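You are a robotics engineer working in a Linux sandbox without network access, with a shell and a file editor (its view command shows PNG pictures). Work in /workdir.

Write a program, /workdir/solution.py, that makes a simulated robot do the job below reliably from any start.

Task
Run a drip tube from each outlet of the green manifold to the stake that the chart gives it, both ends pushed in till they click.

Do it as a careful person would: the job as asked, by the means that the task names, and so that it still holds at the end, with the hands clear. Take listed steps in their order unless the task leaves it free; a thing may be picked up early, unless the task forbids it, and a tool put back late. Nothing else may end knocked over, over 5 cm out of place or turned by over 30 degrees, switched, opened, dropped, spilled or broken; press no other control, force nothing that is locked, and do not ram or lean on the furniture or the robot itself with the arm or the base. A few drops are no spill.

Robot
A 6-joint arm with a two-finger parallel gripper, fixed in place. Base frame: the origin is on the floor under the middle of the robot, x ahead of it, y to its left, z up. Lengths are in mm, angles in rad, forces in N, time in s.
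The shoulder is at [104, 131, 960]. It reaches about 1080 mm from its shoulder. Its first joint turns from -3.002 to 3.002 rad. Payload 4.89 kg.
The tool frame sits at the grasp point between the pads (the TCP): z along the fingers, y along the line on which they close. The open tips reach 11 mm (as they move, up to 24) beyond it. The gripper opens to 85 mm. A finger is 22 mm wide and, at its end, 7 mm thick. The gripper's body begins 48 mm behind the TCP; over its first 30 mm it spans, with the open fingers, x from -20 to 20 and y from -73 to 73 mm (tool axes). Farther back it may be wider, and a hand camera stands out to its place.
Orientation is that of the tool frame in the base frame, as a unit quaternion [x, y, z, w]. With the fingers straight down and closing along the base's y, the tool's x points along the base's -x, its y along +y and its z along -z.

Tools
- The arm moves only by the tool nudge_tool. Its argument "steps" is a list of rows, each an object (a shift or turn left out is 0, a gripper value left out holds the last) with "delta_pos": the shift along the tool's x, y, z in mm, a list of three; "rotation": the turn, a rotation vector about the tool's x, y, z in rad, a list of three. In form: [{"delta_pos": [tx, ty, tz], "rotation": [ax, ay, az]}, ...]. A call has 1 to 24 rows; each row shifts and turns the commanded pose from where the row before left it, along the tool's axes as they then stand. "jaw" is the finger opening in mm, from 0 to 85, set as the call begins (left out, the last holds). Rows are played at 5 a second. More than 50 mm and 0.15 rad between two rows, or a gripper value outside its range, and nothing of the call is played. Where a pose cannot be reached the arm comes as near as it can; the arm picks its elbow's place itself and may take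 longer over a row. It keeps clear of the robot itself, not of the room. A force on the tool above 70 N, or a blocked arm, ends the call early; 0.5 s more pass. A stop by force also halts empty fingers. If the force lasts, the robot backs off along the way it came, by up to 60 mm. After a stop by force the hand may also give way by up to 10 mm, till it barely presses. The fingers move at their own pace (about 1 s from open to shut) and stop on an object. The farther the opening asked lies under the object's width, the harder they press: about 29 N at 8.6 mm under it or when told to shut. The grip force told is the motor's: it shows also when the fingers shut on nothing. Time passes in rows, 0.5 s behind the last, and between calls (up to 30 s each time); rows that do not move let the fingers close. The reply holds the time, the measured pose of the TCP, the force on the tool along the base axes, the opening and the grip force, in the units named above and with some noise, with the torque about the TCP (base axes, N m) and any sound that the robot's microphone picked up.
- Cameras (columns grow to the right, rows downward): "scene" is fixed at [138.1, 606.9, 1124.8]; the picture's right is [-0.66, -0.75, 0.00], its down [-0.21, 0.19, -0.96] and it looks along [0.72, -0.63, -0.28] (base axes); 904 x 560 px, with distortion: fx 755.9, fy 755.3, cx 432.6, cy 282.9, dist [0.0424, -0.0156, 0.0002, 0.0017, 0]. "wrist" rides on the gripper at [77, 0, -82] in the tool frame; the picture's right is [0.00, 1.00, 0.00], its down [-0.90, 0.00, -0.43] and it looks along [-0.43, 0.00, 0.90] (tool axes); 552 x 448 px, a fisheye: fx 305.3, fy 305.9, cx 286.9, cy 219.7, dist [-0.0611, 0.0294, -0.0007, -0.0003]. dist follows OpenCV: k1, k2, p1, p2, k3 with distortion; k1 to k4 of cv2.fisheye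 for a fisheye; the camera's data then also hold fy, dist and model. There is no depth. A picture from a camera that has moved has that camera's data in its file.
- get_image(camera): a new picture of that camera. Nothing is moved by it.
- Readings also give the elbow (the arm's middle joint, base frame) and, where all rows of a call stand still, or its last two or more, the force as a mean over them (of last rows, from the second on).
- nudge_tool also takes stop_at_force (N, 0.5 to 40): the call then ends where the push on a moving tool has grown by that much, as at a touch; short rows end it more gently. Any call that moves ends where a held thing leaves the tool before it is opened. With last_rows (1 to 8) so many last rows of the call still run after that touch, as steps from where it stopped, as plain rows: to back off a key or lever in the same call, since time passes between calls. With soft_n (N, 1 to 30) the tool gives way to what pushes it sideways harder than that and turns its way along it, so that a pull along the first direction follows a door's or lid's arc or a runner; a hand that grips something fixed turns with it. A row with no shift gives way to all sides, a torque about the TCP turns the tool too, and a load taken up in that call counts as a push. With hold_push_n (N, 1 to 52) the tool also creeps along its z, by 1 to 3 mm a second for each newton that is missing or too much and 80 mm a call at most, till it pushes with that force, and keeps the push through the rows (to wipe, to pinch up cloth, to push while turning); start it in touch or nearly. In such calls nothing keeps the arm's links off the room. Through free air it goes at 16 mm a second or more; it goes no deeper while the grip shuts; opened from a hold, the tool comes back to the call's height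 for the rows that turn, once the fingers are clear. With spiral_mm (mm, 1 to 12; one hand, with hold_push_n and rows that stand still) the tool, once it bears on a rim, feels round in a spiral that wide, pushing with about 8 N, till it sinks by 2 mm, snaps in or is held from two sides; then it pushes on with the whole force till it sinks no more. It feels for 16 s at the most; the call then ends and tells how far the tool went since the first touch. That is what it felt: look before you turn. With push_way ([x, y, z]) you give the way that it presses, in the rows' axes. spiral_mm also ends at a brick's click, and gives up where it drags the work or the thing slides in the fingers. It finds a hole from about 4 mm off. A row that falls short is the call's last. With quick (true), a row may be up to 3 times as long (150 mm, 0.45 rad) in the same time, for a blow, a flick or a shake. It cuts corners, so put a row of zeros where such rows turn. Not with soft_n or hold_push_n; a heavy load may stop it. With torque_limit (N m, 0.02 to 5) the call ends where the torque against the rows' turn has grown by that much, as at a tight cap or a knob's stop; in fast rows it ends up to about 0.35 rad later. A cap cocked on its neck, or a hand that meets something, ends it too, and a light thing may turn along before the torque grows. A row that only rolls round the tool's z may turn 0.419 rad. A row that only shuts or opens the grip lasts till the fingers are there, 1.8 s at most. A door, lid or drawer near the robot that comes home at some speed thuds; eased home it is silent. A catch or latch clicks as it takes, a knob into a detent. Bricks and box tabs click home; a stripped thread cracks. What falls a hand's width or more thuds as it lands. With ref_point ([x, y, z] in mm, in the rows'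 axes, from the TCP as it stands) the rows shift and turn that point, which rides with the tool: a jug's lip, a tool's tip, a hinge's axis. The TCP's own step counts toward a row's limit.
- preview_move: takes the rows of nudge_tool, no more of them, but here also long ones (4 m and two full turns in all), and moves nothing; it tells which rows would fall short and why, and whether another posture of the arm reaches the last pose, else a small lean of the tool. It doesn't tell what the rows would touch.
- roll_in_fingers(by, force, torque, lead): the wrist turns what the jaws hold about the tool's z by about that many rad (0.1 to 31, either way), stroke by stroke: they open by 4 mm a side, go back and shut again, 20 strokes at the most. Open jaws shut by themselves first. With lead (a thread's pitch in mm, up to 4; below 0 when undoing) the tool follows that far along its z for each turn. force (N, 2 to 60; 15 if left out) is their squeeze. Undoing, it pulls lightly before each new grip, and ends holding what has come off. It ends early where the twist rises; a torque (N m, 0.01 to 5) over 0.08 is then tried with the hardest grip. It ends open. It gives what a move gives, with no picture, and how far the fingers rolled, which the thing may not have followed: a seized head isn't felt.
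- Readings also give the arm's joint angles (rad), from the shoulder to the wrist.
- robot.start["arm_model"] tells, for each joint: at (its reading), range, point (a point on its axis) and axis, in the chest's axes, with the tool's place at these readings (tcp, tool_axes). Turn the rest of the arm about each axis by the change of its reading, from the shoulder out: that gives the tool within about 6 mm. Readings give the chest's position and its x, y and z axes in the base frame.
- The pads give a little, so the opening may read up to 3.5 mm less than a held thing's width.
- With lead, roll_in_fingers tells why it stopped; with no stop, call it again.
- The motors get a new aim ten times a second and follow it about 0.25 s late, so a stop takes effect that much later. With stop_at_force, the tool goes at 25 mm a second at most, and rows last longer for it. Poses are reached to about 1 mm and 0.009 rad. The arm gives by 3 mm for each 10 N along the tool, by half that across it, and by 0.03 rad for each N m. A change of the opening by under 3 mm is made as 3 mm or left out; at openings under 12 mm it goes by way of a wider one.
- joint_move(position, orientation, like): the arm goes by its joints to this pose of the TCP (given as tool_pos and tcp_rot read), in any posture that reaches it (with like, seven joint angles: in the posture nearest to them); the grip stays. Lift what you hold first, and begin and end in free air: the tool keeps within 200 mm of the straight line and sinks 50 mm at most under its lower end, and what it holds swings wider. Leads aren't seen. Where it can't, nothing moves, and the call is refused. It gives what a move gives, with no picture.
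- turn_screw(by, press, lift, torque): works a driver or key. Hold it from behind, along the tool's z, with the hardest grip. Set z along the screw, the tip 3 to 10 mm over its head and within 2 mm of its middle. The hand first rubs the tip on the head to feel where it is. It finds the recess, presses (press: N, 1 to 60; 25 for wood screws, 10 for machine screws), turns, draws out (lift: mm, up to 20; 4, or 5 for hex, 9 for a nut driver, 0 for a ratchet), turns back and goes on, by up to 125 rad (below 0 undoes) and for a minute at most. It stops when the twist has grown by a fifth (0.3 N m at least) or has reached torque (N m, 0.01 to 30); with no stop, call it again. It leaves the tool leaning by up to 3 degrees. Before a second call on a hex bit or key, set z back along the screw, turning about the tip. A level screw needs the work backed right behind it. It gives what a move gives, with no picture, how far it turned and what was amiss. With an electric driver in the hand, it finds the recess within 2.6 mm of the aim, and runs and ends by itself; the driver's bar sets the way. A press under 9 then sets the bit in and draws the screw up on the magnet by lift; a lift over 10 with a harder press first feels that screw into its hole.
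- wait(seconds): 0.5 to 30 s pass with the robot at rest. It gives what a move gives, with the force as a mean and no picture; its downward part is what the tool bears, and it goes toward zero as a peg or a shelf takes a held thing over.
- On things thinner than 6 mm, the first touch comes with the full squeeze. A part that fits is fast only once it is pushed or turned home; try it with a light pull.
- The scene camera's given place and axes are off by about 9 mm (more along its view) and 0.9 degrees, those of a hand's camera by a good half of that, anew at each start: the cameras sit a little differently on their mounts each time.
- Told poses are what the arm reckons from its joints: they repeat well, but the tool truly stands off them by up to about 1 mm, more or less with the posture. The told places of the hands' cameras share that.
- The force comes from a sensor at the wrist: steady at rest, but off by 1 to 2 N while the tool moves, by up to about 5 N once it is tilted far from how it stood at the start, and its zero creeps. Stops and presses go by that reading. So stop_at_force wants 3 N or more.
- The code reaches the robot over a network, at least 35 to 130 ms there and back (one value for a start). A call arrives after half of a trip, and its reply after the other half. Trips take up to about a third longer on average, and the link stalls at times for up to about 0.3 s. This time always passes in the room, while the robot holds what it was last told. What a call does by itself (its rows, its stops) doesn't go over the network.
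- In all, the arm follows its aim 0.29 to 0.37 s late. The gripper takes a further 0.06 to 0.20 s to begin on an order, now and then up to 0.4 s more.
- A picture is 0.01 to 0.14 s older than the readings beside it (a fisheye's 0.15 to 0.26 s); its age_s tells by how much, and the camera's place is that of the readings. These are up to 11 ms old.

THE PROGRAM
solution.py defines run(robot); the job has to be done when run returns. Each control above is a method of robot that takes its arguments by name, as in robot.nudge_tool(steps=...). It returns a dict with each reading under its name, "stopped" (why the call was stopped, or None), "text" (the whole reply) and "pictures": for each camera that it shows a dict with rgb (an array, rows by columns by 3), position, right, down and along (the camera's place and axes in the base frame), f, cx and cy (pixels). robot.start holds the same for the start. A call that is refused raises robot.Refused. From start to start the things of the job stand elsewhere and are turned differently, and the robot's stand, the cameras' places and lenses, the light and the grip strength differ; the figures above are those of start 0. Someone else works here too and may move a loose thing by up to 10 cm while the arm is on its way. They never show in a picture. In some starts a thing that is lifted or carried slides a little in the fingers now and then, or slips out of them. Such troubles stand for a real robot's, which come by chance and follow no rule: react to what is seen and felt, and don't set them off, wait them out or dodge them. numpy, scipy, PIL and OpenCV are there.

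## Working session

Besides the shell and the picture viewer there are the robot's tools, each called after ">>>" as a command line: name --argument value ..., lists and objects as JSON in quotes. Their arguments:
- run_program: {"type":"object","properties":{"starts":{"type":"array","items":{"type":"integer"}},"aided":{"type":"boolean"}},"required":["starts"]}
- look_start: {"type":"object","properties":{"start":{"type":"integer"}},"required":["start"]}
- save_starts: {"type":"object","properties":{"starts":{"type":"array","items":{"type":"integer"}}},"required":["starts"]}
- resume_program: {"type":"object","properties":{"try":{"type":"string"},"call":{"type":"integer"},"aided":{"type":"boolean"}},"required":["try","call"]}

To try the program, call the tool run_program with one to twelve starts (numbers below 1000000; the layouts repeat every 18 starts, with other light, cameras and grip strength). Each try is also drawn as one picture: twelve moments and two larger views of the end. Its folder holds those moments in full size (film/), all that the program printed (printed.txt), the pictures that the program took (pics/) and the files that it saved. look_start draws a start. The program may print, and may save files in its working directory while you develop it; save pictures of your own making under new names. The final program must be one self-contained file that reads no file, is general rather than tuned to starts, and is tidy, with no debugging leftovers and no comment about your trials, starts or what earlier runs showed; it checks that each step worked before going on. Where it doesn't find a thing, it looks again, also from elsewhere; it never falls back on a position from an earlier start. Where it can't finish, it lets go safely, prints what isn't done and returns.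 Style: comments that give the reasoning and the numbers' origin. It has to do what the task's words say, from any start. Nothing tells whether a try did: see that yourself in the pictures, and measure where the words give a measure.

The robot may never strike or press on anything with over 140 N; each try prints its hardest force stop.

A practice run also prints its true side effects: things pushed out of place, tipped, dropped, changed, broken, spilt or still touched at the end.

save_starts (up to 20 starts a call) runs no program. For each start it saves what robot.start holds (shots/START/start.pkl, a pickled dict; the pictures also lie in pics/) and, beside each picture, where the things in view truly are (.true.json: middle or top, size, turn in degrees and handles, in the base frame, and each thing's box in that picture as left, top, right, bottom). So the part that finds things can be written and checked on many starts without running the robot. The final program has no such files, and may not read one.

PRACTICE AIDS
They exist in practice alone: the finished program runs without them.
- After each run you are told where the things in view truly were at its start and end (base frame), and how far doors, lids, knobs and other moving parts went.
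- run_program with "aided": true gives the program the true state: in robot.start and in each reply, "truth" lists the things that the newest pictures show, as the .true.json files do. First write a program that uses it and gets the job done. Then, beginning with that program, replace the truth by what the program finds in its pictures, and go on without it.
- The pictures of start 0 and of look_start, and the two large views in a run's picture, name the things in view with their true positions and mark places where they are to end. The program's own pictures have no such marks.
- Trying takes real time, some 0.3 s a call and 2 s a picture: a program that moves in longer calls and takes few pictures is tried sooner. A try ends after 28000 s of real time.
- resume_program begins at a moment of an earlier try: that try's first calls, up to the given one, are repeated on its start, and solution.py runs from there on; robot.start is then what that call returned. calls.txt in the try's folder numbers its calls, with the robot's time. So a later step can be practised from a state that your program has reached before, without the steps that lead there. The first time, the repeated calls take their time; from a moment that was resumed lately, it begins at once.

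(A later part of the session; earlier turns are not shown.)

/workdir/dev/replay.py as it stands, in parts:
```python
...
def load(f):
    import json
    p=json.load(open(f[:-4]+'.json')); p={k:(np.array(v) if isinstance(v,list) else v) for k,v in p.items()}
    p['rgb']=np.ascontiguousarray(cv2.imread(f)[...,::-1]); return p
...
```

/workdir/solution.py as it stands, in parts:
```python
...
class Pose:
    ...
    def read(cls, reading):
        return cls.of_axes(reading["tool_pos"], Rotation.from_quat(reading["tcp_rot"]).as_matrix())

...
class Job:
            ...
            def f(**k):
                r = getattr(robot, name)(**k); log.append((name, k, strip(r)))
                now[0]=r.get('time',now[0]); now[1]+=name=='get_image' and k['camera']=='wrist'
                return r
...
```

View /workdir/start0/pics/000_scene.png

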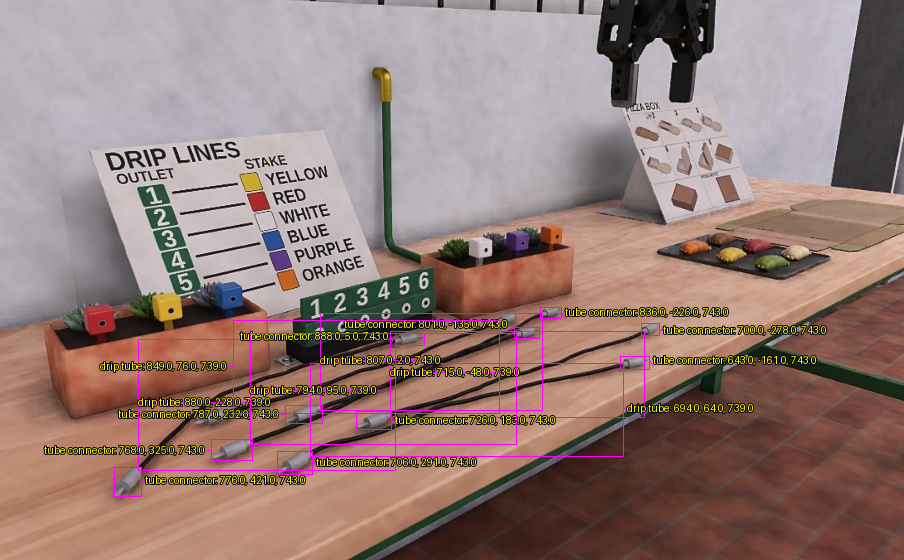

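```bash
cd /workdir/dev && python3 t_sqlog.py 038 | cut -c1-220 | head -60; cat t_sqlog.py; ls ../shots | head -30 | tr '\n' ' '; ls ../shots/0 ../shots/0/pics 2>/dev/null
```

```text
038:18 4 [-28.42 -1.37 0. ] 3.0 0.97 lean -8 | felt 6.7 | 55.2 30.4  [2. 2. 2.] | 48.3 70.3 snap [-1.  0.  7.]
038:19 4 [-27.91 1.01 0. ] 0.7 0.97 lean -8 | felt 6.7 | 54.0 25.2  [1. 2. 2.] | 48.0 75.1 snap [ 0. -0.  6.]
038:19 1 [-35.99 -3.76 0. ] 2.2 0.97 lean -8 | felt 6.7 | 54.4 26.4  [3. 3. 1.] | 48.4 79.8 snap [-4.  0.  8.]
038:20 4 [-25.25 -0.18 0. ] -0.1 0.98 lean -8 | felt 5.3 | 53.1 5.3  [ 0. -0.  1.] | 48.6 20.3 snap [2. 0. 4.]
038:20 1 [-29.46 -2.17 0. ] 0.4 0.97 lean -8 | felt 6.0 | 54.7 7.9  [ 1. -0.  3.] | 53.1 21.1  [2. 0. 4.]
038:20 2 [-35.76 -7.8 0. ] 6.0 0.97 lean -8 | felt 4.6 | 54.4 8.3  [1. 1. 3.] | 53.8 18.7  [3. 0. 2.]
038:20 3 [-28. -0.21 0. ] -0.4 0.97 lean -8 | felt 5.3 | 54.7 7.7  [2. 0. 3.] | 54.1 18.8  [ 2. -0.  5.]
038:20 5 [-26.69 -3.48 0. ] 3.1 0.98 lean -8 | felt 5.3 | 54.4 8.0  [ 1. -0.  3.] | 53.8 18.7  [ 2. -0.  3.]
038:20 6 [-23.38 -5.64 0. ] 4.1 0.97 lean -8 | felt 6.7 | 55.0 7.7  [ 2. -0.  2.] | 54.4 18.6  [ 2. -0.  3.]
038:22 4 [-25.64 0.36 0. ] 0.5 0.97 lean -8 | felt 5.3 | 52.7 12.8  [1. 2. 0.] | 48.4 50.4 snap [3. 2. 2.]
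038:22 1 [-28.31 -2.7 0. ] 1.8 0.98 lean 9 | felt 5.3 | 51.5 6.4  [ 1. -1.  2.] | 48.4 51.2 snap [ 1. -0.  5.]
038:22 2 [-29.78 -0.55 0. ] 0.9 0.97 lean 15 | felt 5.3 | 51.5 7.4  [2. 0. 1.] | 49.6 55.7 snap [ 1. -1.  3.]
038:22 3 [-26.2 -0.18 0. ] 0.3 0.97 lean -8 | felt 5.3 | 52.1 8.5  [-0.  3.  0.] | 48.4 53.2 snap [3. 0. 2.]
038:22 5 [-23.91 -2.58 0. ] 2.7 0.97 lean -8 | felt 5.3 | 51.5 4.4  [ 0. -1.  1.] | 48.4 51.6 snap [ 2. -0.  1.]
038:22 6 [-19.73 -4.61 0. ] 3.9 0.94 lean -8 | felt 5.3 | 52.1 6.7  [2. 1. 1.] | 48.7 49.7 snap [ 0. -0.  7.]
038:23 4 [-26.78 1.12 0. ] -0.9 0.97 lean 9 | felt 5.3 | 53.1 17.5  [ 2. -2.  1.] | 48.3 56.6 snap [-5. -2.  6.]
038:23 1 [-29.07 3.5 0. ] -3.8 0.97 lean 14 | felt 6.0 | 54.3 23.2  [ 3. -0.  3.] | 49.5 63.3 snap [ 2. -3.  4.]
038:23 2 [-26.87 3.86 0. ] -2.2 0.93 lean 21 | felt 6.7 | 54.3 18.7  [ 4. -1.  0.] | 50.1 63.7 snap [ 5. -1.  2.]
038:23 3 [-28.49 0.66 0. ] 0.8 0.97 lean -8 | felt 6.0 | 54.0 18.0  [2. 2. 1.] | 53.1 0.6  [ 1.  0. -0.]
038:24 4 [-27.01 -1.58 0. ] 2.8 0.98 lean -8 | felt 5.3 | 54.9 19.6  [1. 1. 1.] | 48.4 43.3 snap [ 3. -1.  5.]
038:24 1 [-33.38 -6.93 0. ] 3.3 0.97 lean -8 | felt 6.7 | 54.3 14.4  [1. 0. 4.] | 48.7 45.8 snap [1. 0. 7.]
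038:34 4 [-25.26 0.29 0. ] 0.3 0.97 lean -8 | felt 4.6 | 50.8 6.9  [-1.  4.  1.] | 48.4 82.1 snap [2. 3. 2.]
038:34 1 [-26.12 -1.62 0. ] 1.2 0.97 lean -8 | felt 5.3 | 51.6 10.3  [-2.  4.  2.] | 48.4 86.1 snap [1. 1. 3.]
038:34 2 [-29.74 -4.88 0. ] 3.4 0.96 lean -8 | felt 4.6 | 51.6 8.0  [-2.  3.  1.] | 48.7 87.1 snap [-2.  3.  4.]
038:34 3 [-25.15 0.39 0. ] 0.6 0.97 lean -8 | felt 6.0 | 51.3 8.9  [-3.  3.  1.] | 48.4 87.8 snap [-2.  0.  4.]
038:34 5 [-24.04 -2.74 0. ] 1.8 0.97 lean -8 | felt 6.0 | 51.3 5.9  [-0.  3.  2.] | 48.7 89.6 snap [0. 2. 6.]
038:34 6 [-20.03 -5.7 0. ] 3.6 0.97 lean -8 | felt 5.3 | 51.3 6.7  [ 2. -0.  3.] | 48.7 89.8 snap [3. 1. 5.]
import pickle,numpy as np,glob,re,sys
for d in sorted(x for a in sys.argv[1:] for x in glob.glob(f'/workdir/runs/{a}*')):
    st,log=pickle.load(open(d+'/log.pkl','rb')); L=open(d+'/out.txt').read().split('\n')
    for i,l in enumerate(L):
        if '  felt' in l:
            c=int(re.match(r'\[c(\d+)',l)[1]); r1,r2=log[c+1][2],log[c+2][2]
            print(d[-11:].replace('_start',':'),re.sub(' +',' ',L[i-1].split('line ')[1]),'| felt %.1f'%float(l.split('felt')[1].split()[0]),'|',r1['opening'],r1['grip_force'],r1.get('heard',''),np.round(r1['contact_force']),'|',r2['opening'],r2['grip_force'],r2.get('heard',''),np.round(r2['contact_force']))
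0 1 10 11 12 13 14 15 16 17 2 3 4 5 6 7 8 9 ../shots/0:
pics
start.pkl

../shots/0/pics:
000_scene.json
000_scene.png
000_scene.true.json
000_wrist.json
000_wrist.png
000_wrist.true.json
```

```bash
cd /workdir/runs && for d in 036_start* 037_start*; do echo == $d; grep ' X ' $d/out.txt | cut -c1-420; done
```

```text
== 036_start11
[c92 p28 193s] X 5 twist 0.4:0.5 0.4:0.5 1.7:1.9 2.5:3.1 3.0:2.6 3.4:4.5 t3.8:5.0 t5.0:0.1 t5.5:0.2 t5.9:-0.0 t6.3:3.0 t6.9:3.8 t7.3:4.7 t7.4:5.6 t7.8:5.9 t8.1:7.9 t10.2:3.1 slid 0.0
[c102 p29 213s] X 5 slow 10.2:5.9 10.6:6.9! 11.6:6.9 12.1:7.0 12.2:13.3 12.6:13.9 12.9:13.9 13.5:14.9 15.1:14.4 slid 0.0
[c160 p40 346s] X 2 twist -0.0:0.6 0.7:0.1 2.1:1.4 2.9:1.4 3.0:2.7 3.5:3.8 t5.5:-0.3 t5.9:0.3 t6.5:1.3 t6.9:3.7 t7.4:3.1 t7.7:5.7 t7.9:5.0 t8.2:5.2 t10.0:2.9 slid 0.25
[c170 p41 366s] X 2 slow 10.0:6.1 10.5:6.5 11.9:6.7! 12.6:7.2 12.5:10.7 12.6:15.5 13.0:16.7 13.5:15.9 14.6:16.5 slid 0.0
[c174 p42 370s] X 2 fast 17.2:16.3 22.5:4.8 24.5:4.7 slid 0.0
[c179 p43 379s] X 2 slow 24.8:5.6 26.2:5.8 27.3:5.9 28.2:5.8 slid 0.0
[c187 p44 394s] X 2 down 28.2:5.9/-0 29.8:5.7/-0 29.8:5.7/-0 30.3:5.8/-2 31.3:5.7/-2 31.8:5.6/-3 33.2:5.0/-2 slid 0.0
== 036_start19
[c89 p28 192s] X 5 twist 0.1:0.4 0.1:0.5 1.4:0.4 2.4:1.3 2.8:2.4 3.9:3.6 t4.9:3.8 t5.4:4.2 t6.3:0.2 t6.5:0.7 t7.0:0.4 t7.4:0.7 t8.0:4.0 t8.4:4.1 t8.8:6.4 slid 0.5
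[c99 p29 213s] X 5 slow 8.8:8.5 8.8:10.2 9.3:12.0 12.1:7.1! 13.3:7.3 13.4:11.2 13.4:11.2 13.4:14.3 14.2:15.8 slid 0.25
[c154 p40 345s] X 2 twist -0.5:0.4 0.8:0.2 1.6:0.3 2.5:1.1 3.0:2.3 3.8:3.8 t4.9:4.0 t5.6:0.1 t5.8:0.2 t6.4:0.9 t7.2:0.6 t7.5:3.8 t7.8:3.2 t8.5:5.4 slid 0.75
[c164 p41 366s] X 2 slow 8.5:8.0 8.7:12.0 9.0:13.2 11.5:6.7! 12.7:6.8 13.2:8.2 13.2:11.2 13.1:15.9 14.0:15.6 slid 0.75
[c168 p42 371s] X 2 fast 16.2:16.2 17.7:16.2 23.5:6.8 slid 0.5
[c173 p43 380s] X 2 slow 23.5:4.7 24.5:7.2 25.2:6.8 27.1:5.7 slid 1.0
[c181 p44 395s] X 2 down 27.2:7.4/0 27.2:7.3/0 28.6:8.5/-1 28.7:8.1/-1 29.9:8.4/-3 30.3:9.0/-4 31.5:9.2/-4 slid 0.5
== 036_start2
[c86 p28 182s] X 5 twist 0.2:-0.3 1.2:-0.1 1.2:-0.3 2.3:1.8 2.8:2.4 3.7:3.2 4.3:4.5 t5.4:0.4 t6.0:-0.1 t6.5:0.5 t7.4:0.7 t7.9:4.6 t8.1:5.0 t9.0:6.0 slid -0.5
[c96 p29 202s] X 5 slow 9.1:7.5 10.0:7.1 10.0:6.7 11.9:6.9! 12.6:7.9 13.1:9.6 13.2:10.3 14.9:10.1 15.9:10.1 slid -0.25
[c149 p40 324s] X 2 twist 0.2:0.6 1.5:0.3 1.3:0.6 2.3:1.1 3.1:2.8 3.4:3.3 4.5:4.9 t5.8:0.3 t6.3:0.3 t6.8:0.1 t7.5:4.0 t8.2:4.7 t8.5:4.4 slid 0.5
[c159 p41 344s] X 2 slow 8.5:7.3 9.1:9.7 9.5:9.9 10.2:10.0 11.6:9.6 12.8:9.7 13.7:9.5! 14.8:9.3 15.4:11.0 slid 0.5
[c163 p42 349s] X 2 fast 19.8:5.5 21.3:4.2 23.8:4.5 slid 0.5
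[c168 p43 358s] X 2 slow 24.3:5.0 25.3:4.8 25.7:4.5 27.2:4.6 slid 0.25
[c176 p44 373s] X 2 down 28.2:4.7/-0 28.5:5.0/-0 29.1:5.2/-2 29.5:5.1/-2 30.8:5.2/-4 31.0:5.7/-4 31.9:5.9/-4 slid 0.25
== 036_start20
[c77 p28 146s] X 5 twist -0.7:0.4 0.2:-0.0 1.4:-0.2 2.4:-0.3 3.5:0.1 4.3:0.8 5.0:1.6 5.4:2.3 6.4:3.2 7.7:2.8 t8.6:-0.0 slid -0.25
[c87 p29 166s] X 5 slow 8.7:2.9 9.4:5.2 10.3:5.6 11.4:5.9 12.3:5.7 13.4:5.9 14.6:5.2 15.1:4.8 16.3:5.1 slid -0.5
[c135 p40 264s] X 2 twist -0.1:0.5 1.1:0.7 2.0:0.3 2.8:0.8 3.5:2.4 4.5:1.6 5.0:3.0 5.4:3.4 6.9:1.0 7.1:3.0 t8.3:-0.0 t8.9:3.7 slid 0.5
[c145 p41 285s] X 2 slow 8.9:3.6 9.8:5.3 12.2:1.1 12.8:1.5 13.7:1.3 15.4:1.2 16.4:1.0 16.9:0.9 17.8:1.1 slid 0.75
[c149 p42 289s] X 2 fast 19.7:1.1 22.2:1.4 24.0:1.8 slid 0.5
[c154 p43 299s] X 2 slow 24.7:1.7 25.5:1.6 26.9:1.8 27.7:1.4 slid 0.75
[c162 p44 314s] X 2 down 28.7:0.4/0 29.5:0.1/-2 30.1:2.4/-5 30.1:2.4/-5 30.9:2.4/-5 32.3:2.9/-7 32.3:2.9/-7 slid 0.75
== 037_start19
[c84 p28 178s] X 2 first -0.2:0.5 0.9:0.4 2.2:0.6 2.2:0.7 3.1:2.5 t3.7:1.4 t4.5:1.5 t5.1:4.1 t6.2:0.3 t6.9:0.7 t7.4:4.3 t7.8:4.4 slid -0.75 88.0
[c95 p29 223s] X 2 second y7.6:5.0 y7.5:4.6 y7.8:6.3 y7.9:6.0 y8.2:6.1 y8.4:8.1 y8.7:7.8 y9.1:10.0 y9.2:8.3 y9.7:10.4 slid -0.25 88.8
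[c141 p40 334s] X 5 first -0.2:0.6 0.8:0.5 2.1:0.5 2.5:1.1 3.2:3.1 y3.6:2.4 y4.3:1.4 y4.8:2.5 y6.0:0.4 y6.4:0.2 y7.1:2.8 y7.5:4.7 y7.8:4.5 slid 0.25 88.6
[c152 p41 380s] X 5 second y8.0:5.0 y8.1:6.1 y8.0:3.7 y8.6:6.3 y8.8:6.4 y9.1:8.9 y9.3:9.1 y9.4:8.9 y9.4:8.8 y9.7:10.2 slid 0.0 89.1
[c162 p42 401s] X 5 slow 9.7:11.1 10.3:13.3 13.9:6.5! 14.3:9.0 14.3:11.1 14.4:14.3 15.0:16.3 15.7:16.4 16.8:16.0 slid 0.5 87.8
== 037_start20
[c80 p28 160s] X 2 first -0.1:0.3 0.8:0.4 1.8:0.2 2.6:1.0 3.3:1.6 3.9:2.4 4.4:3.2 t5.9:0.2 t6.5:-0.2 t7.4:-0.0 t8.0:-0.1 slid 0.25 20.5
[c88 p29 192s] X 2 second y8.0:3.2 y8.8:3.4 y9.6:4.0 y10.6:3.8 y11.3:3.8 y12.2:2.5 y12.8:4.1 slid 1.5 20.4
[c133 p40 290s] X 5 first -0.1:-0.2 0.7:0.1 1.8:0.3 2.6:0.6 3.6:0.7 4.6:1.3 5.1:1.9 y5.7:0.3 y7.0:0.3 y7.4:0.8 y8.0:1.0 slid 0.75 20.7
[c140 p41 317s] X 5 second y8.5:2.1 y9.6:1.6 y10.1:0.8 y11.2:0.6 y11.8:0.6 y12.7:0.2 slid 2.75 20.9
[c147 p42 331s] X 5 slow 12.7:3.1 13.0:5.4 13.6:5.3 14.5:5.4! 15.4:5.3 16.5:5.0 slid 2.75 20.9
== 037_start47
[c87 p28 199s] X 2 first -0.1:0.1 0.9:0.3 1.5:1.5 1.8:3.1 t2.5:3.1 t2.6:4.3 t2.7:2.2 t3.4:3.7 t3.9:4.0 t5.1:-0.3 t5.6:0.3 y6.1:3.1 y6.7:4.8 y7.0:6.1 y7.4:6.6 y7.8:8.3 slid 0.0 75.2
[c98 p29 245s] X 2 second y7.6:6.7 y7.6:6.9 y7.5:5.7 y7.7:6.0 y8.0:9.1 y7.9:7.1 y8.0:7.5 y8.3:9.0 y8.8:10.5 y8.9:10.5 slid 0.25 74.4
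[c150 p40 390s] X 5 first 0.2:0.7 0.6:2.5 0.6:5.1 y1.1:3.3 y1.0:2.8 y2.0:4.3 y2.1:4.3 y2.3:4.4 y2.6:4.4 y3.1:4.2 y3.6:4.3 y5.5:0.6 y5.6:1.5 y6.4:4.1 y6.6:4.9 y6.8:4.2 y7.1:6.5 y7.5:7.3 y7.7:6.2 slid -0.5 74.2
[c161 p41 435s] X 5 second y7.6:8.0 y7.3:7.1 y7.2:6.3 y7.4:7.2 y7.5:7.1 y7.6:7.5 y7.9:6.4 y8.6:8.7 y9.0:9.4 y9.3:11.2 slid -0.5 74.7
[c171 p42 456s] X 5 slow 9.4:11.0 11.8:6.8! 13.0:6.9 13.1:10.7 13.1:10.6 13.4:14.4 13.9:15.4 14.7:15.5 16.1:16.2 slid -0.5 74.6
== 037_start50
[c80 p28 168s] X 2 first -0.2:-0.0 0.7:0.2 1.6:0.5 2.9:1.8 3.3:2.4 3.9:3.1 t5.1:-0.3 t5.6:-0.6 t6.2:0.3 t7.1:0.5 t7.9:4.0 slid 0.5 96.1
[c90 p29 210s] X 2 second y7.5:4.2 y7.8:3.3 y8.3:5.9 y8.3:4.7 y8.9:6.0 y10.7:-0.4 y11.8:1.0! y12.4:-0.1 y13.1:0.4 slid 1.0 96.0
[c136 p40 323s] X 5 first 0.4:0.1 0.4:0.1 2.0:2.0 2.3:2.5 y3.0:2.2 y3.4:2.3 y4.6:-1.0 y5.1:-0.8 y5.9:1.4 y6.4:2.4 y6.7:3.2 y7.4:5.0 y7.6:4.3 slid 0.0 95.4
[c145 p41 359s] X 5 second y7.9:4.6 y8.1:6.3 y8.0:4.9 y8.6:5.4 y9.1:5.4 y10.8:1.5 y11.7:2.4 y12.9:1.2! slid 0.5 95.5
[c152 p42 374s] X 5 slow 13.0:5.0 13.6:6.3 13.7:7.9 14.3:8.7 15.9:7.3 16.6:7.1 slid 0.5 95.4
```

```bash
cd /workdir/runs && for d in 01[2-6]_* 018_* 02[0-9]_* 03[0-2]_*; do echo -n "$d: "; for f in exp_down exp_hold exp_slide exp_anchor exp_probe exp_sq exp_sq2 exp_sq3; do python3 - <<EOF
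a=open('/workdir/dev/$f.py').read(); s=open('$d/solution.py').read()
if a in s: print('$f',end=' ')
EOF
done; wc -l < $d/printed.txt; done
```

```text
012_start2: 0
013_start2: 0
014_start2: 0
015_start2: exp_probe 0
016_start2: exp_probe 0
018_start11: exp_down 0
020_start11: exp_hold 0
021_start11: 0
022_start11: 0
023_start11: 0
024_start11: 0
025_start11: 0
026_start11: exp_sq 0
027_start4: exp_anchor 0
028_start11: exp_sq2 0
029_start11: 0
030_start11: 0
031_start11: 0
032_start11: exp_sq3 0
```

```bash
cd /workdir/dev && grep -n -E "^\[c(8[0-9]|9[0-9]|1[0-4][0-9]) " ../runs/039_start50/out.txt | cut -c1-1500 | head -30; cat mm.py
```

```text
14:[c90 p32 202s] map snap [(-52, 258, 6, 84, 0.96), (-91, 192, 6, 83, 0.96), (-186, 310, 6, 98, 0.95), (-73, -200, 6, -92, 0.95), (-186, -147, 6, -97, 0.95), (-148, 99, 6, 86, 0.95), (-140, -359, 6, -87, 0.95), (-174, -253, 6, -87, 0.94), (-228, 308, 6, 91, 0.94), (-253, 249, 6, 112, 0.93), (-270, -195, 6, -106, 0.91)]
15:[c90 p32 202s] B (array([-228.,  308.,    6.]), 91) [ 3.02 15.91 22.41]
16:[c94 p34 224s] inspect [-228.38  307.83    7.36] -0.6 0.93 [-0.19 -0.34  0.86]
17:[c101 p35 236s] take True 12.7 [-0.71 -0.    0.57] tilt 4 roll 0 collar -19.75
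18:[c105 p36 246s] planter [-0.1+0.1j -0.1+0.2j -0.4-0.2j] -0.1
19:[c107 p37 250s] before the stake of line 4 0.75 [0.31 0.09 0.  ]
import sys; sys.path.insert(0,'/workdir/dev')
from replay import *
T=[]
for a in sys.argv[3:]:
    run,ps=a.split(':')
    for p in ps.split(','):
        cam='scene' if p[0]=='s' else 'wrist'; im=cv2.imread(picfiles(rundir(run),cam)[int(p.lstrip('s'))]); s=float(sys.argv[2])
        im=cv2.resize(im,(int(552*s),int(448*s)),interpolation=cv2.INTER_AREA); cv2.putText(im,f'{run}:{p}',(4,16),0,.5,(0,255,255)); T.append(im)
n=int(sys.argv[1])
while len(T)%n: T.append(T[0]*0)
cv2.imwrite('/tmp/o.png',np.vstack([np.hstack(T[i:i+n]) for i in range(0,len(T),n)]))
```

```bash
cd /workdir/dev && sed -n 20,32p ../runs/039_start50/out.txt | cut -c1-1500; python3 mm.py 3 1.0 39_50:35,37,38,39,44,45
```

```text
[c155 p38 412s]   log [(0.8, 0, 0.2, 0.7, -0.1, 0.3, -0.2, 0.6), (1.6, 0, 1.2, 0.9, 0.1, 0.9, -0.1, 0.8), (2.4, 0, 2.4, -0.1, 0.1, 0.2, -0.5, 0.7), (3.2, 0, 3.1, -0.5, -0.3, 1.6, 0.5, 0.8), (4.0, 0, 3.4, -0.4, -0.2, 3.2, 0.5, 0.8), (4.1, 1, 3.7, -0.3, -0.1, 2.7, 2.6, 2.1), (4.5, 1, 3.9, -0.3, -0.0, 4.4, 1.1, 0.0), (4.5, 1, 3.9, -0.3, -0.0, 3.9, 1.3, 0.1), (4.8, 1, 4.1, -0.5, -0.0, 4.4, -0.2, 0.4), (5.2, 1, 4.9, -0.5, -0.2, 5.3, -0.8, 0.6), (5.4, 1, 4.9, -0.4, -0.2, 5.2, -0.5, 0.6), (5.8, 1, 5.2, -0.6, -0.0, 8.1, 1.1, 0.3), (5.5, 1, 5.2, -0.8, -0.1, 4.8, 0.9, 1.3), (6.2, 1, 6.0, -1.2, -0.2, 4.9, 0.6, 0.8), (6.9, 1, 6.3, -1.3, -0.1, 4.9, -0.1, 0.4), (7.6, 1, 6.8, -1.7, -0.3, 9.3, 0.9, -1.2), (7.5, 1, 7.0, -1.8, -0.2, 4.9, 0.6, 0.8), (8.2, 1, 7.6, -1.6, -0.4, 5.9, 0.1, -0.5), (8.9, 1, 8.2, -1.6, -0.6, 8.6, 1.1, -1.5), (9.4, 1, 8.6, -1.8, -0.6, 7.8, 1.1, -0.4), (10.1, 1, 9.1, -2.1, -0.4, 7.5, 0.6, -0.9), (11.1, 0, 9.5, -2.3, -0.6, 9.5, 2.4, -2.8), (12.1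, 0, 10.8, -2.4, -0.5, 7.7, 2.4, -1.0), (13.1, 0, 11.6, -2.8, -0.5, 8.0, 0.6, -0.4), (14.1, 1, 14.3, -3.4, -0.3, 0.2, 0.0, 0.6)] # -20 20
[c155 p38 412s] pushed the stake of line 4  14.3 slid 1.25 [14.08 -2.53 -0.1 ] [0.17 0.01 0.64]
[c168 p43 431s] map  [(-73, -200, 6, -92, 0.96), (-186, 310, 6, 97, 0.95), (-147, 99, 6, 87, 0.95), (-186, -147, 6, -97, 0.95), (-175, -254, 6, -88, 0.94), (-139, -359, 6, -86, 0.94), (-253, 249, 6, 112, 0.93), (-92, 193, 6, 80, 0.93), (-270, -195, 6, -106, 0.91), (-55, 258, 6, 82, 0.84)]
[c168 p43 431s] A [-175. -254.    6.] [-92. 193.   6.] 93 0 wait 3 [2, 3, 4, 5, 5]
[c172 p45 455s] inspect [-175.35 -253.48    7.63] -2.3 0.93 [-0.05  0.33  1.13]
[c179 p46 468s] take True 12.7 [0.23 0.   0.78] tilt 4 roll 0 collar -19.5
[c183 p46 500s] lift True 12.7 [-0.3  1.9 -3.9] None
[c184 p46 500s] landing [-188.    420.11    6.5 ] 50 0.0
[c190 p47 518s] before outlet 1 0.25 [ 0.12 -0.13  0.  ]
[c200 p48 533s]   log [(2.0, 0, 1.3, -0.2, 0.1, 0.7, 1.0, -0.0), (4.0, 0, 2.4, -0.1, 0.2, 2.3, 1.8, -0.5), (6.0, 0, 5.3, -0.3, 0.0, 2.7, 2.0, -1.8), (8.0, 0, 6.8, -0.4, 0.1, 5.3, 2.4, -0.8), (10.0, 0, 7.6, -0.3, 0.1, 7.9, 0.8, -1.6), (12.0, 0, 10.5, -0.5, 0.2, 6.1, 0.9, -1.8), (13.0, 0, 11.2, -0.2, -0.1, 5.8, 0.3, -1.9)] # -12 12
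[c200 p48 533s] pushed outlet 1 snap 11.2 slid 0.25 [11.2  -1.25  1.25] [0.58 0.32 1.82]
[c213 p53 553s] map snap [(-24, 263, 11, 34, 0.96), (-74, -200, 6, -91, 0.95), (-186, 310, 6, 97, 0.95), (-55, 258, 6, 82, 0.95), (-140, -357, 6, -87, 0.94), (-195, 417, 6, 77, 0.94), (-188, -147, 6, -94, 0.94), (-151, 101, 6, 93, 0.94), (-253, 249, 6, 111, 0.93), (-270, -195, 6, -106, 0.91)]
[c213 p53 553s] B (array([-195.,  417.,    6.]), 77) [  2.24  17.32 101.42]
```

View /tmp/o.png

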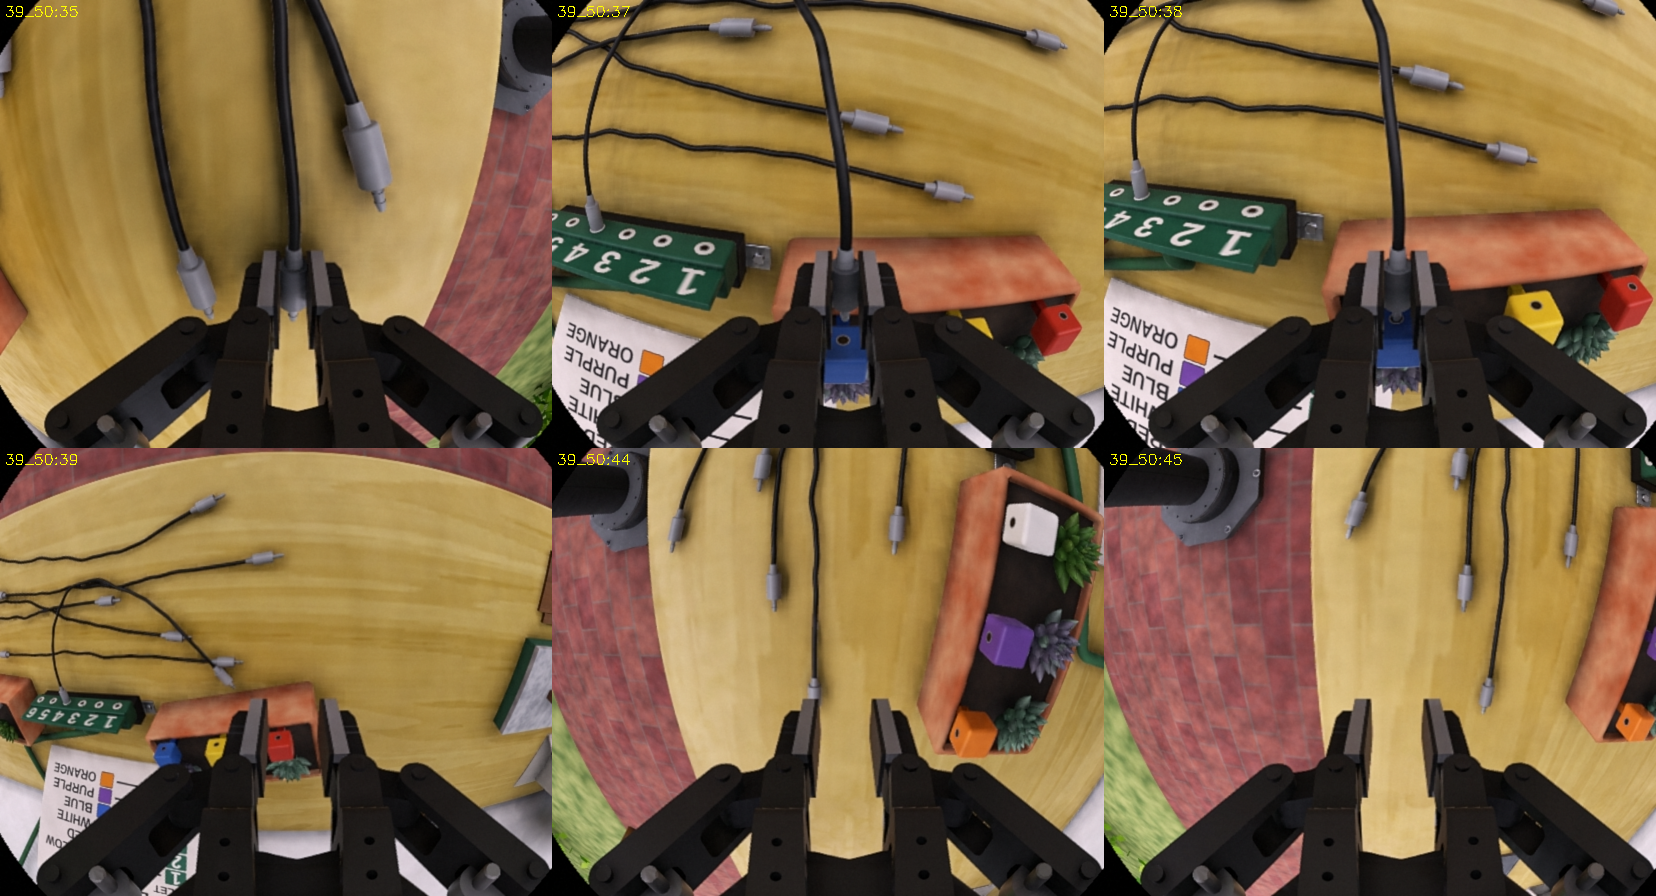

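```bash
cd /workdir/dev && cat > t_ridge.py <<'EOF'
import re,sys,glob,numpy as np
for d in sorted(x for a in sys.argv[1:] for x in glob.glob(f'/workdir/runs/{a}*')):
    L=open(d+'/out.txt').read().split('\n'); O=[];S=[]; seen=set()
    for i,l in enumerate(L):
        m=re.search(r'pushed (outlet|the stake of line) (\d)',l)
        if not m or m[0] in seen: continue
        seen.add(m[0])
        lg=np.array(eval(L[i-1].split('log ')[1].split('#')[0]))
        if m[1]=='outlet':
            a=lg[lg[:,2]<5.5]; b=lg[(lg[:,2]>=5.5)&(lg[:,2]<10.5)]
            O.append(f"o{m[2]}:{a[:,5].max():.0f}/{b[:,5].max() if len(b) else 0:.0f}")
        else:
            k=next((k for k,e in enumerate(lg) if e[1] and e[5]<1 and e[2]>4.5),len(lg))
            S.append(f"s{m[2]}:{lg[:k,5].max():.1f}x{int(lg[:k,1].sum())}")
    print(d[-11:].replace('_start',':'),' '.join(O),'|',' '.join(S))
EOF
python3 t_ridge.py 038 039
```

```text
038:18 o4:7/24 o1:7/20 o2:4/11 o3:6/17 o5:4/14 o6:6/24 | s4:2.8x3 s1:3.3x2 s2:8.0x13 s3:2.8x3 s5:3.9x4 s6:3.5x3
038:19 o4:23/33 o1:13/23 o2:5/12 o3:5/12 o5:13/25 o6:15/28 | s4:3.1x2 s1:3.4x4 s2:11.8x20 s3:12.8x18 s5:4.5x4 s6:3.9x4
038:20 o4:9/23 o1:1/6 o2:2/6 o3:1/6 o5:4/6 o6:3/8 | s4:1.9x0 s1:3.1x2 s2:3.8x1 s3:2.6x0 s5:3.1x0 s6:3.2x0
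038:22 o4:1/8 o1:4/11 o2:3/8 o3:2/8 o5:3/9 o6:2/10 | s4:2.6x0 s1:2.5x0 s2:3.5x0 s3:3.1x0 s5:1.9x0 s6:2.7x0
038:23 o4:23/27 o1:8/20 o2:2/13 o3:28/0 o5:23/26 o6:10/20 | s4:3.1x0 s1:2.8x1 s2:3.6x3 s3:3.0x0 s5:4.8x7 s6:2.8x2
038:24 o4:10/23 o1:4/9 o2:8/24 o3:3/8 o5:9/23 o6:29/0 | s4:3.0x1 s1:4.4x3 s2:2.9x1 s3:3.1x2 s5:2.7x0 s6:2.6x1
038:34 o4:3/10 o1:2/6 o2:3/11 o3:2/14 o5:2/8 o6:4/11 | s4:1.7x0 s1:2.6x1 s2:3.3x1 s3:2.0x0 s5:2.0x0 s6:1.8x0
038:47 o4:3/13 o1:8/11 o2:9/20 o3:5/11 o5:28/0 o6:4/10 | s4:11.0x19 s1:8.0x5 s2:3.2x3 s3:12.1x20 s5:3.8x7 s6:6.7x8
039:18 o4:7/23 o1:6/20 o2:4/10 o3:6/17 o5:3/13 o6:7/20 | s4:2.8x2 s1:2.8x2 s2:15.0x16 s3:3.8x3 s5:3.5x2 s6:4.0x3
039:19 o4:16/26 o1:4/10 o2:5/13 o3:6/15 o5:16/24 o6:15/26 | s4:3.7x4 s1:3.6x2 s2:15.2x21 s3:16.9x21 s5:4.1x4 s6:4.0x5
/039:2 o4:10/24 o1:5/22 o2:3/9 o3:3/9 o5:4/11 o6:5/12 | s4:4.3x7 s1:14.5x15 s2:4.5x5 s3:6.1x11 s5:4.4x4 s6:3.1x2
039:20 o4:6/23 o1:2/8 o2:1/6 o3:2/6 o5:2/6 o6:3/6 | s4:2.0x0 s1:2.7x2 s2:4.1x2 s3:2.6x0 s5:2.8x3 s6:3.7x0
039:23 o4:13/27 o1:7/20 o2:2/13 o3:7/20 o5:7/19 o6:4/12 | s4:2.8x0 s1:3.0x3 s2:3.1x2 s3:3.1x3 s5:3.0x0 s6:3.8x2
039:24 o4:2/8 o1:8/23 o2:4/8 o3:3/8 o5:4/8 o6:17/24 | s4:3.2x2 s1:3.3x0 s2:4.5x10 s3:3.4x2 s5:2.6x4 s6:5.6x2
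039:47 o4:6/10 o1:4/14 o2:4/14 o3:9/20 o5:12/24 o6:5/12 | s4:14.1x17 s1:6.4x8 s2:6.1x7 s3:3.1x1 s5:4.6x5 s6:8.3x8
039:50 o4:4/9 o1:3/8 | s4:9.5x16 s1:2.6x1
```

```bash
cd /workdir/dev && cat > t_ridge2.py <<'EOF'
import re,sys,glob,numpy as np
for d in sorted(x for a in sys.argv[1:] for x in glob.glob(f'/workdir/runs/0[34]?_start{a}')):
    L=open(d+'/out.txt').read().split('\n'); out=[]; A=None
    for i,l in enumerate(L):
        m=re.search(r'\] A \[(.*?)\] (\[.*?\]|None)',l)
        if m: A=','.join(str(int(float(x))) for x in m[1].split()[:2])
        m=re.search(r'inspect \[.*?\] (\S+)',l)
        if m: pitch=m[1]
        m=re.search(r'pushed (outlet|the stake of line) (\d)',l)
        if not m: continue
        try: lg=np.array(eval(L[i-1].split('log ')[1].split('#')[0]))
        except Exception: continue
        if lg.ndim<2 or lg.shape[1]!=8: continue
        if m[1]=='outlet':
            a=lg[lg[:,2]<5.5]; b=lg[(lg[:,2]>=5.5)&(lg[:,2]<10.5)]
            out.append(f"| ({A}) o{m[2]}:{a[:,5].max() if len(a) else 0:.0f}/{b[:,5].max() if len(b) else 0:.0f}")
        else:
            k=next((k for k,e in enumerate(lg) if e[1] and e[5]<1 and e[2]>4.5),len(lg))
            if k: out.append(f"s:{lg[:k,5].max():.1f}x{int(lg[:k,1].sum())}")
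    if out: print(d[-11:].replace('_start',':'),' '.join(out))
EOF
for s in 19 47 24 23 18 20; do python3 t_ridge2.py $s; done
```

```text
035:19 | (-43,199) o4:15/29 s:12.2x5 | (-153,246) o1:12/25 s:8.6x3 | (-183,-232) o2:6/12 s:10.8x8 | (-114,-320) o3:5/12 s:11.8x15 s:10.4x8 s:11.1x14 s:11.8x24 s:11.4x15 s:11.6x14 s:10.9x9 s:11.2x19 | (-150,346) o5:14/24 s:7.4x3
038:19 | (-43,199) o4:23/33 s:3.1x2 | (-153,245) o1:13/23 s:3.4x4 | (-182,-232) o2:5/12 s:11.8x20 | (-114,-320) o3:5/12 s:12.8x18 | (-151,346) o5:13/25 s:4.5x4 | (-229,255) o6:15/28 s:3.9x4
039:19 | (-42,199) o4:16/26 s:3.7x4 | (-135,-208) o1:4/10 s:3.6x2 | (-183,-232) o2:5/13 s:15.2x21 | (-114,-320) o3:6/15 s:16.9x21 | (-150,346) o5:16/24 s:4.1x4 | (-227,252) o6:15/26 s:4.0x5
038:47 | (-112,-153) o4:3/13 s:11.0x19 | (-173,-197) o1:8/11 s:8.0x5 s:5.7x7 | (-102,182) o2:9/20 s:3.2x3 | (-190,-141) o3:5/11 s:12.1x20 | (-219,281) o5:28/0 | (-228,281) o5:8/23 s:3.8x7 | (-255,-198) o6:4/10 s:6.7x8
039:47 | (-112,-153) o4:6/10 s:14.1x17 | (-159,-348) o1:4/14 s:6.4x8 | (-171,-200) o2:4/14 s:6.1x7 | (-107,183) o3:9/20 s:3.1x1 | (-269,254) o5:12/24 s:4.6x5 | (-233,-204) o6:5/12 s:8.3x8
035:24 | (-50,342) o4:10/24 s:9.1x0 | (-89,-215) o1:2/8 s:10.5x5 | (-208,-224) o2:3/9 s:8.6x4 | (-50,-90) o3:4/9 s:7.8x3
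038:24 | (-50,342) o4:10/23 s:3.0x1 | (-89,-214) o1:4/9 s:4.4x3 | (-160,229) o2:8/24 s:2.9x1 | (-50,-94) o3:3/8 s:3.1x2 | (-85,147) o5:9/23 s:2.7x0 | (-243,-206) o6:29/0 | (-187,-415) o6:8/23 s:2.6x1
039:24 | (-150,-160) o4:2/8 s:3.2x2 | (-82,148) o1:8/23 s:3.3x0 | (-209,-223) o2:4/8 s:4.5x10 | (-132,-159) o3:3/8 s:3.4x2 | (-245,-207) o5:4/8 s:2.6x4 | (-199,23) o6:17/24 s:5.6x2 s:1.5x0 s:2.2x0
038:23 | (-48,266) o4:23/27 s:3.1x0 | (-184,260) o1:8/20 s:2.8x1 | (-137,-285) o2:2/13 s:3.6x3 | (-153,371) o3:28/0 | (-213,121) o3:10/22 s:3.0x0 | (-207,181) o5:23/26 s:4.8x7 | (-214,225) o6:10/20 s:2.8x2
039:23 | (-48,266) o4:13/27 s:2.8x0 | (-184,260) o1:7/20 s:3.0x3 | (-135,-284) o2:2/13 s:3.1x2 | (-153,370) o3:7/20 s:3.1x3 | (-235,199) o5:7/19 s:3.0x0 | (-250,-236) o6:4/12 s:3.8x2
038:18 | (-60,264) o4:7/24 s:2.8x3 | (-135,284) o1:7/20 s:3.3x2 | (-91,-277) o2:4/11 s:8.0x13 | (-123,379) o3:6/17 s:2.8x3 | (-222,-313) o5:4/14 s:3.9x4 | (-226,251) o6:6/24 s:3.5x3
039:18 | (-60,264) o4:7/23 s:2.8x2 | (-135,284) o1:6/20 s:2.8x2 | (-90,-277) o2:4/10 s:15.0x16 | (-123,379) o3:6/17 s:3.8x3 | (-221,-312) o5:3/13 s:3.5x2 | (-222,253) o6:7/20 s:4.0x3
035:20 | (-31,-131) o4:2/7 s:8.3x4 | (-131,-177) o1:4/10 s:8.3x3 | (-109,-338) o2:2/5 s:8.1x2 | (-132,-239) o3:3/6 s:7.0x0 s:7.1x0 | (-154,-339) o5:5/17 s:7.7x0 | (-216,-258) o6:3/9 s:2.0x0 s:1.9x0 s:1.0x0 s:1.0x0 s:0.9x0
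038:20 | (-96,307) o4:9/23 s:1.9x0 | (-131,-177) o1:1/6 s:3.1x2 | (-109,-338) o2:2/6 s:3.8x1 | (-132,-240) o3:1/6 s:2.6x0 | (-154,-339) o5:4/6 s:3.1x0 | (-217,-257) o6:3/8 s:3.2x0
039:20 | (-232,-119) o4:6/23 s:2.0x0 | (-131,-177) o1:2/8 s:2.7x2 | (-109,-338) o2:1/6 s:4.1x2 | (-133,-240) o3:2/6 s:2.6x0 | (-156,-335) o5:2/6 s:2.8x3 | (-217,-257) o6:3/6 s:3.7x0 s:1.1x0 s:2.1x0 s:2.2x0 s:1.6x0 s:2.5x0
```

```bash
cd /workdir/dev && cat > t_ridge3.py <<'EOF'
import re,sys,glob,numpy as np,collections
R=collections.defaultdict(list)
for d in sorted(glob.glob('/workdir/runs/0*_start*')):
    try: L=open(d+'/out.txt').read().split('\n')
    except Exception: continue
    s=int(d.split('start')[1]); A=None; dirty=False
    for i,l in enumerate(L):
        m=re.search(r'\] A \[(.*?)\] (?:\[(.*?)\]|None)',l)
        if m:
            a=float(m[1].split()[1]); b=float(m[2].split()[1]) if m[2] else None
            A=('?' if b is None else 'L' if a>b else 'R')+('*' if dirty else '')
        if 'Setback' in l: dirty=True
        m=re.search(r'pushed (outlet) (\d)',l)
        if not m or not A: continue
        try: lg=np.array(eval(L[i-1].split('log ')[1].split('#')[0]))
        except Exception: continue
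        if lg.ndim<2 or lg.shape[1]!=8: continue
        a=lg[lg[:,2]<5.5]; b=lg[(lg[:,2]>=5.5)&(lg[:,2]<10.5)]
        R[s].append(f"{A}{a[:,5].max() if len(a) else 0:.0f}/{b[:,5].max() if len(b) else 0:.0f}"); A=None; dirty=False
for s in sorted(R,key=lambda s:s%18): print(s%18,s,' '.join(sorted(R[s])))
EOF
python3 t_ridge3.py; python3 - <<'EOF'
import json
for s in range(18):
    t=json.load(open(f'/workdir/shots/{s}/pics/000_scene.true.json'))
    if s==0: print(str(t)[:900])
EOF
```

```text
0 0 L1/9 L2/7 L2/7 L2/9 L3/11 L3/11 L4/11 L4/11 L4/12 R3/7 R4/10 R4/10
0 18 L6/17 L6/17 L6/20 L6/24 L7/20 L7/20 L7/23 L7/24 R3/13 R4/10 R4/11 R4/14
1 19 ?15/26 ?15/28 L*14/24 L12/25 L13/23 L13/25 L15/29 L16/24 L16/26 L23/33 R4/10 R5/12 R5/12 R5/12 R5/13 R6/12 R6/15
2 2 L10/24 L7/26 R*3/9 R3/10 R3/9 R4/11 R5/10 R5/12 R5/22
2 20 L9/23 R*1/6 R*2/6 R*5/17 R*6/23 R1/6 R1/6 R2/5 R2/6 R2/6 R2/7 R2/8 R3/6 R3/6 R3/8 R3/9 R4/10 R4/6
3 21 L7/19 L7/20 R*4/11 R*4/13 R*5/17 R3/10
4 4 L*3/10 L3/14 L3/9 L4/14 L4/9 L5/12 L6/19 R*4/10 R*5/11 R3/10 R3/10 R3/10 R4/10 R4/10 R5/12 R5/9
4 22 L*4/11 L1/8 L2/10 L3/9 R2/8 R3/8
5 5 L*5/13 L4/12 L6/11 R*2/9 R3/7 R3/9
5 23 L*10/22 L*23/26 L*7/19 L10/20 L13/27 L23/27 L28/0 L7/20 L7/20 L8/20 R2/13 R2/13 R4/12
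6 24 L*17/24 L*8/24 L10/23 L10/24 L8/23 L9/23 R*2/8 R*3/8 R*3/8 R*4/9 R*8/23 R2/8 R29/0 R3/9 R4/8 R4/8 R4/9
7 7 L11/23 L12/22 L14/24 L8/24 R4/14 R4/14
7 25 L*5/11 L10/24 L9/23 R3/9 R4/13 R5/14
8 26 L*7/18 R4/10 R4/10 R4/11 R4/11 R4/9
9 9 L2/8 L3/10 L3/8 L3/8 R*3/7 R5/21
10 28 L*4/14 R*3/8 R*4/10 R3/10 R4/10 R5/11
11 11 L10/25 R4/11 R6/13
11 29 L10/23 L10/23 L10/24 R4/12 R4/14 R5/12
11 47 L*8/23 L*9/20 L12/24 L28/0 L9/20 R*4/10 R*4/14 R*5/11 R3/13 R4/14 R5/12 R6/10 R8/11
12 30 L12/26 L8/24 L9/24 R*5/10 R4/12 R4/12
13 13 L*10/24 R*4/10 R*4/13 R3/10 R4/10 R4/11 R4/8 R4/9 R5/12 R6/10
14 32 L4/16 L6/17 L6/18 R2/11 R3/11 R3/12
14 50 R3/8 R4/9
15 33 L8/21 L8/21 L8/24 R4/9 R5/12 R6/13
16 34 L2/14 L2/8 L3/10 L4/11 R*3/11 R2/6
17 17 ?4/12 L5/16 L6/14 R3/10 R4/13 R5/13
17 35 L8/22 L8/22 L8/24 R3/8 R3/9 R4/10
{'time_s': 0.0, 'things': [{'name': 'drip tube', 'centre': [715.0, -48.0, 739.0], 'corners': [[726.0, 164.0, 743.0], [726.0, 164.0, 743.0], [698.0, -259.0, 743.0], [698.0, -259.0, 743.0]], 'top_z': 743.0, 'box': [390, 331, 644, 417]}, {'name': 'tube connector', 'centre': [726.0, 183.0, 743.0], 'size': [13.0, 13.0, 42.0], 'yaw': 9.0, 'tilt': 90, 'foot_top_z': [736.0, 749.0], 'box': [356, 411, 391, 429]}, {'name': 'tube connector', 'centre': [700.0, -278.0, 743.0], 'size': [13.0, 13.0, 42.0], 'yaw': -180.0, 'tilt': 90, 'foot_top_z': [736.0, 749.0], 'box': [641, 323, 659, 335]}, {'name': 'drip tube', 'centre': [694.0, 64.0, 739.0], 'corners': [[711.0, 273.0, 743.0], [711.0, 273.0, 743.0], [647.0, -142.0, 743.0], [647.0, -142.0, 743.0]], 'top_z': 743.0, 'box': [310, 363, 623, 456]}, {'name': 'tube connector', 'centre': [706.0, 291.0, 743.0], 'size': [13.0, 13.0, 42.0], 'yaw': -167.0, 'tilt':
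```

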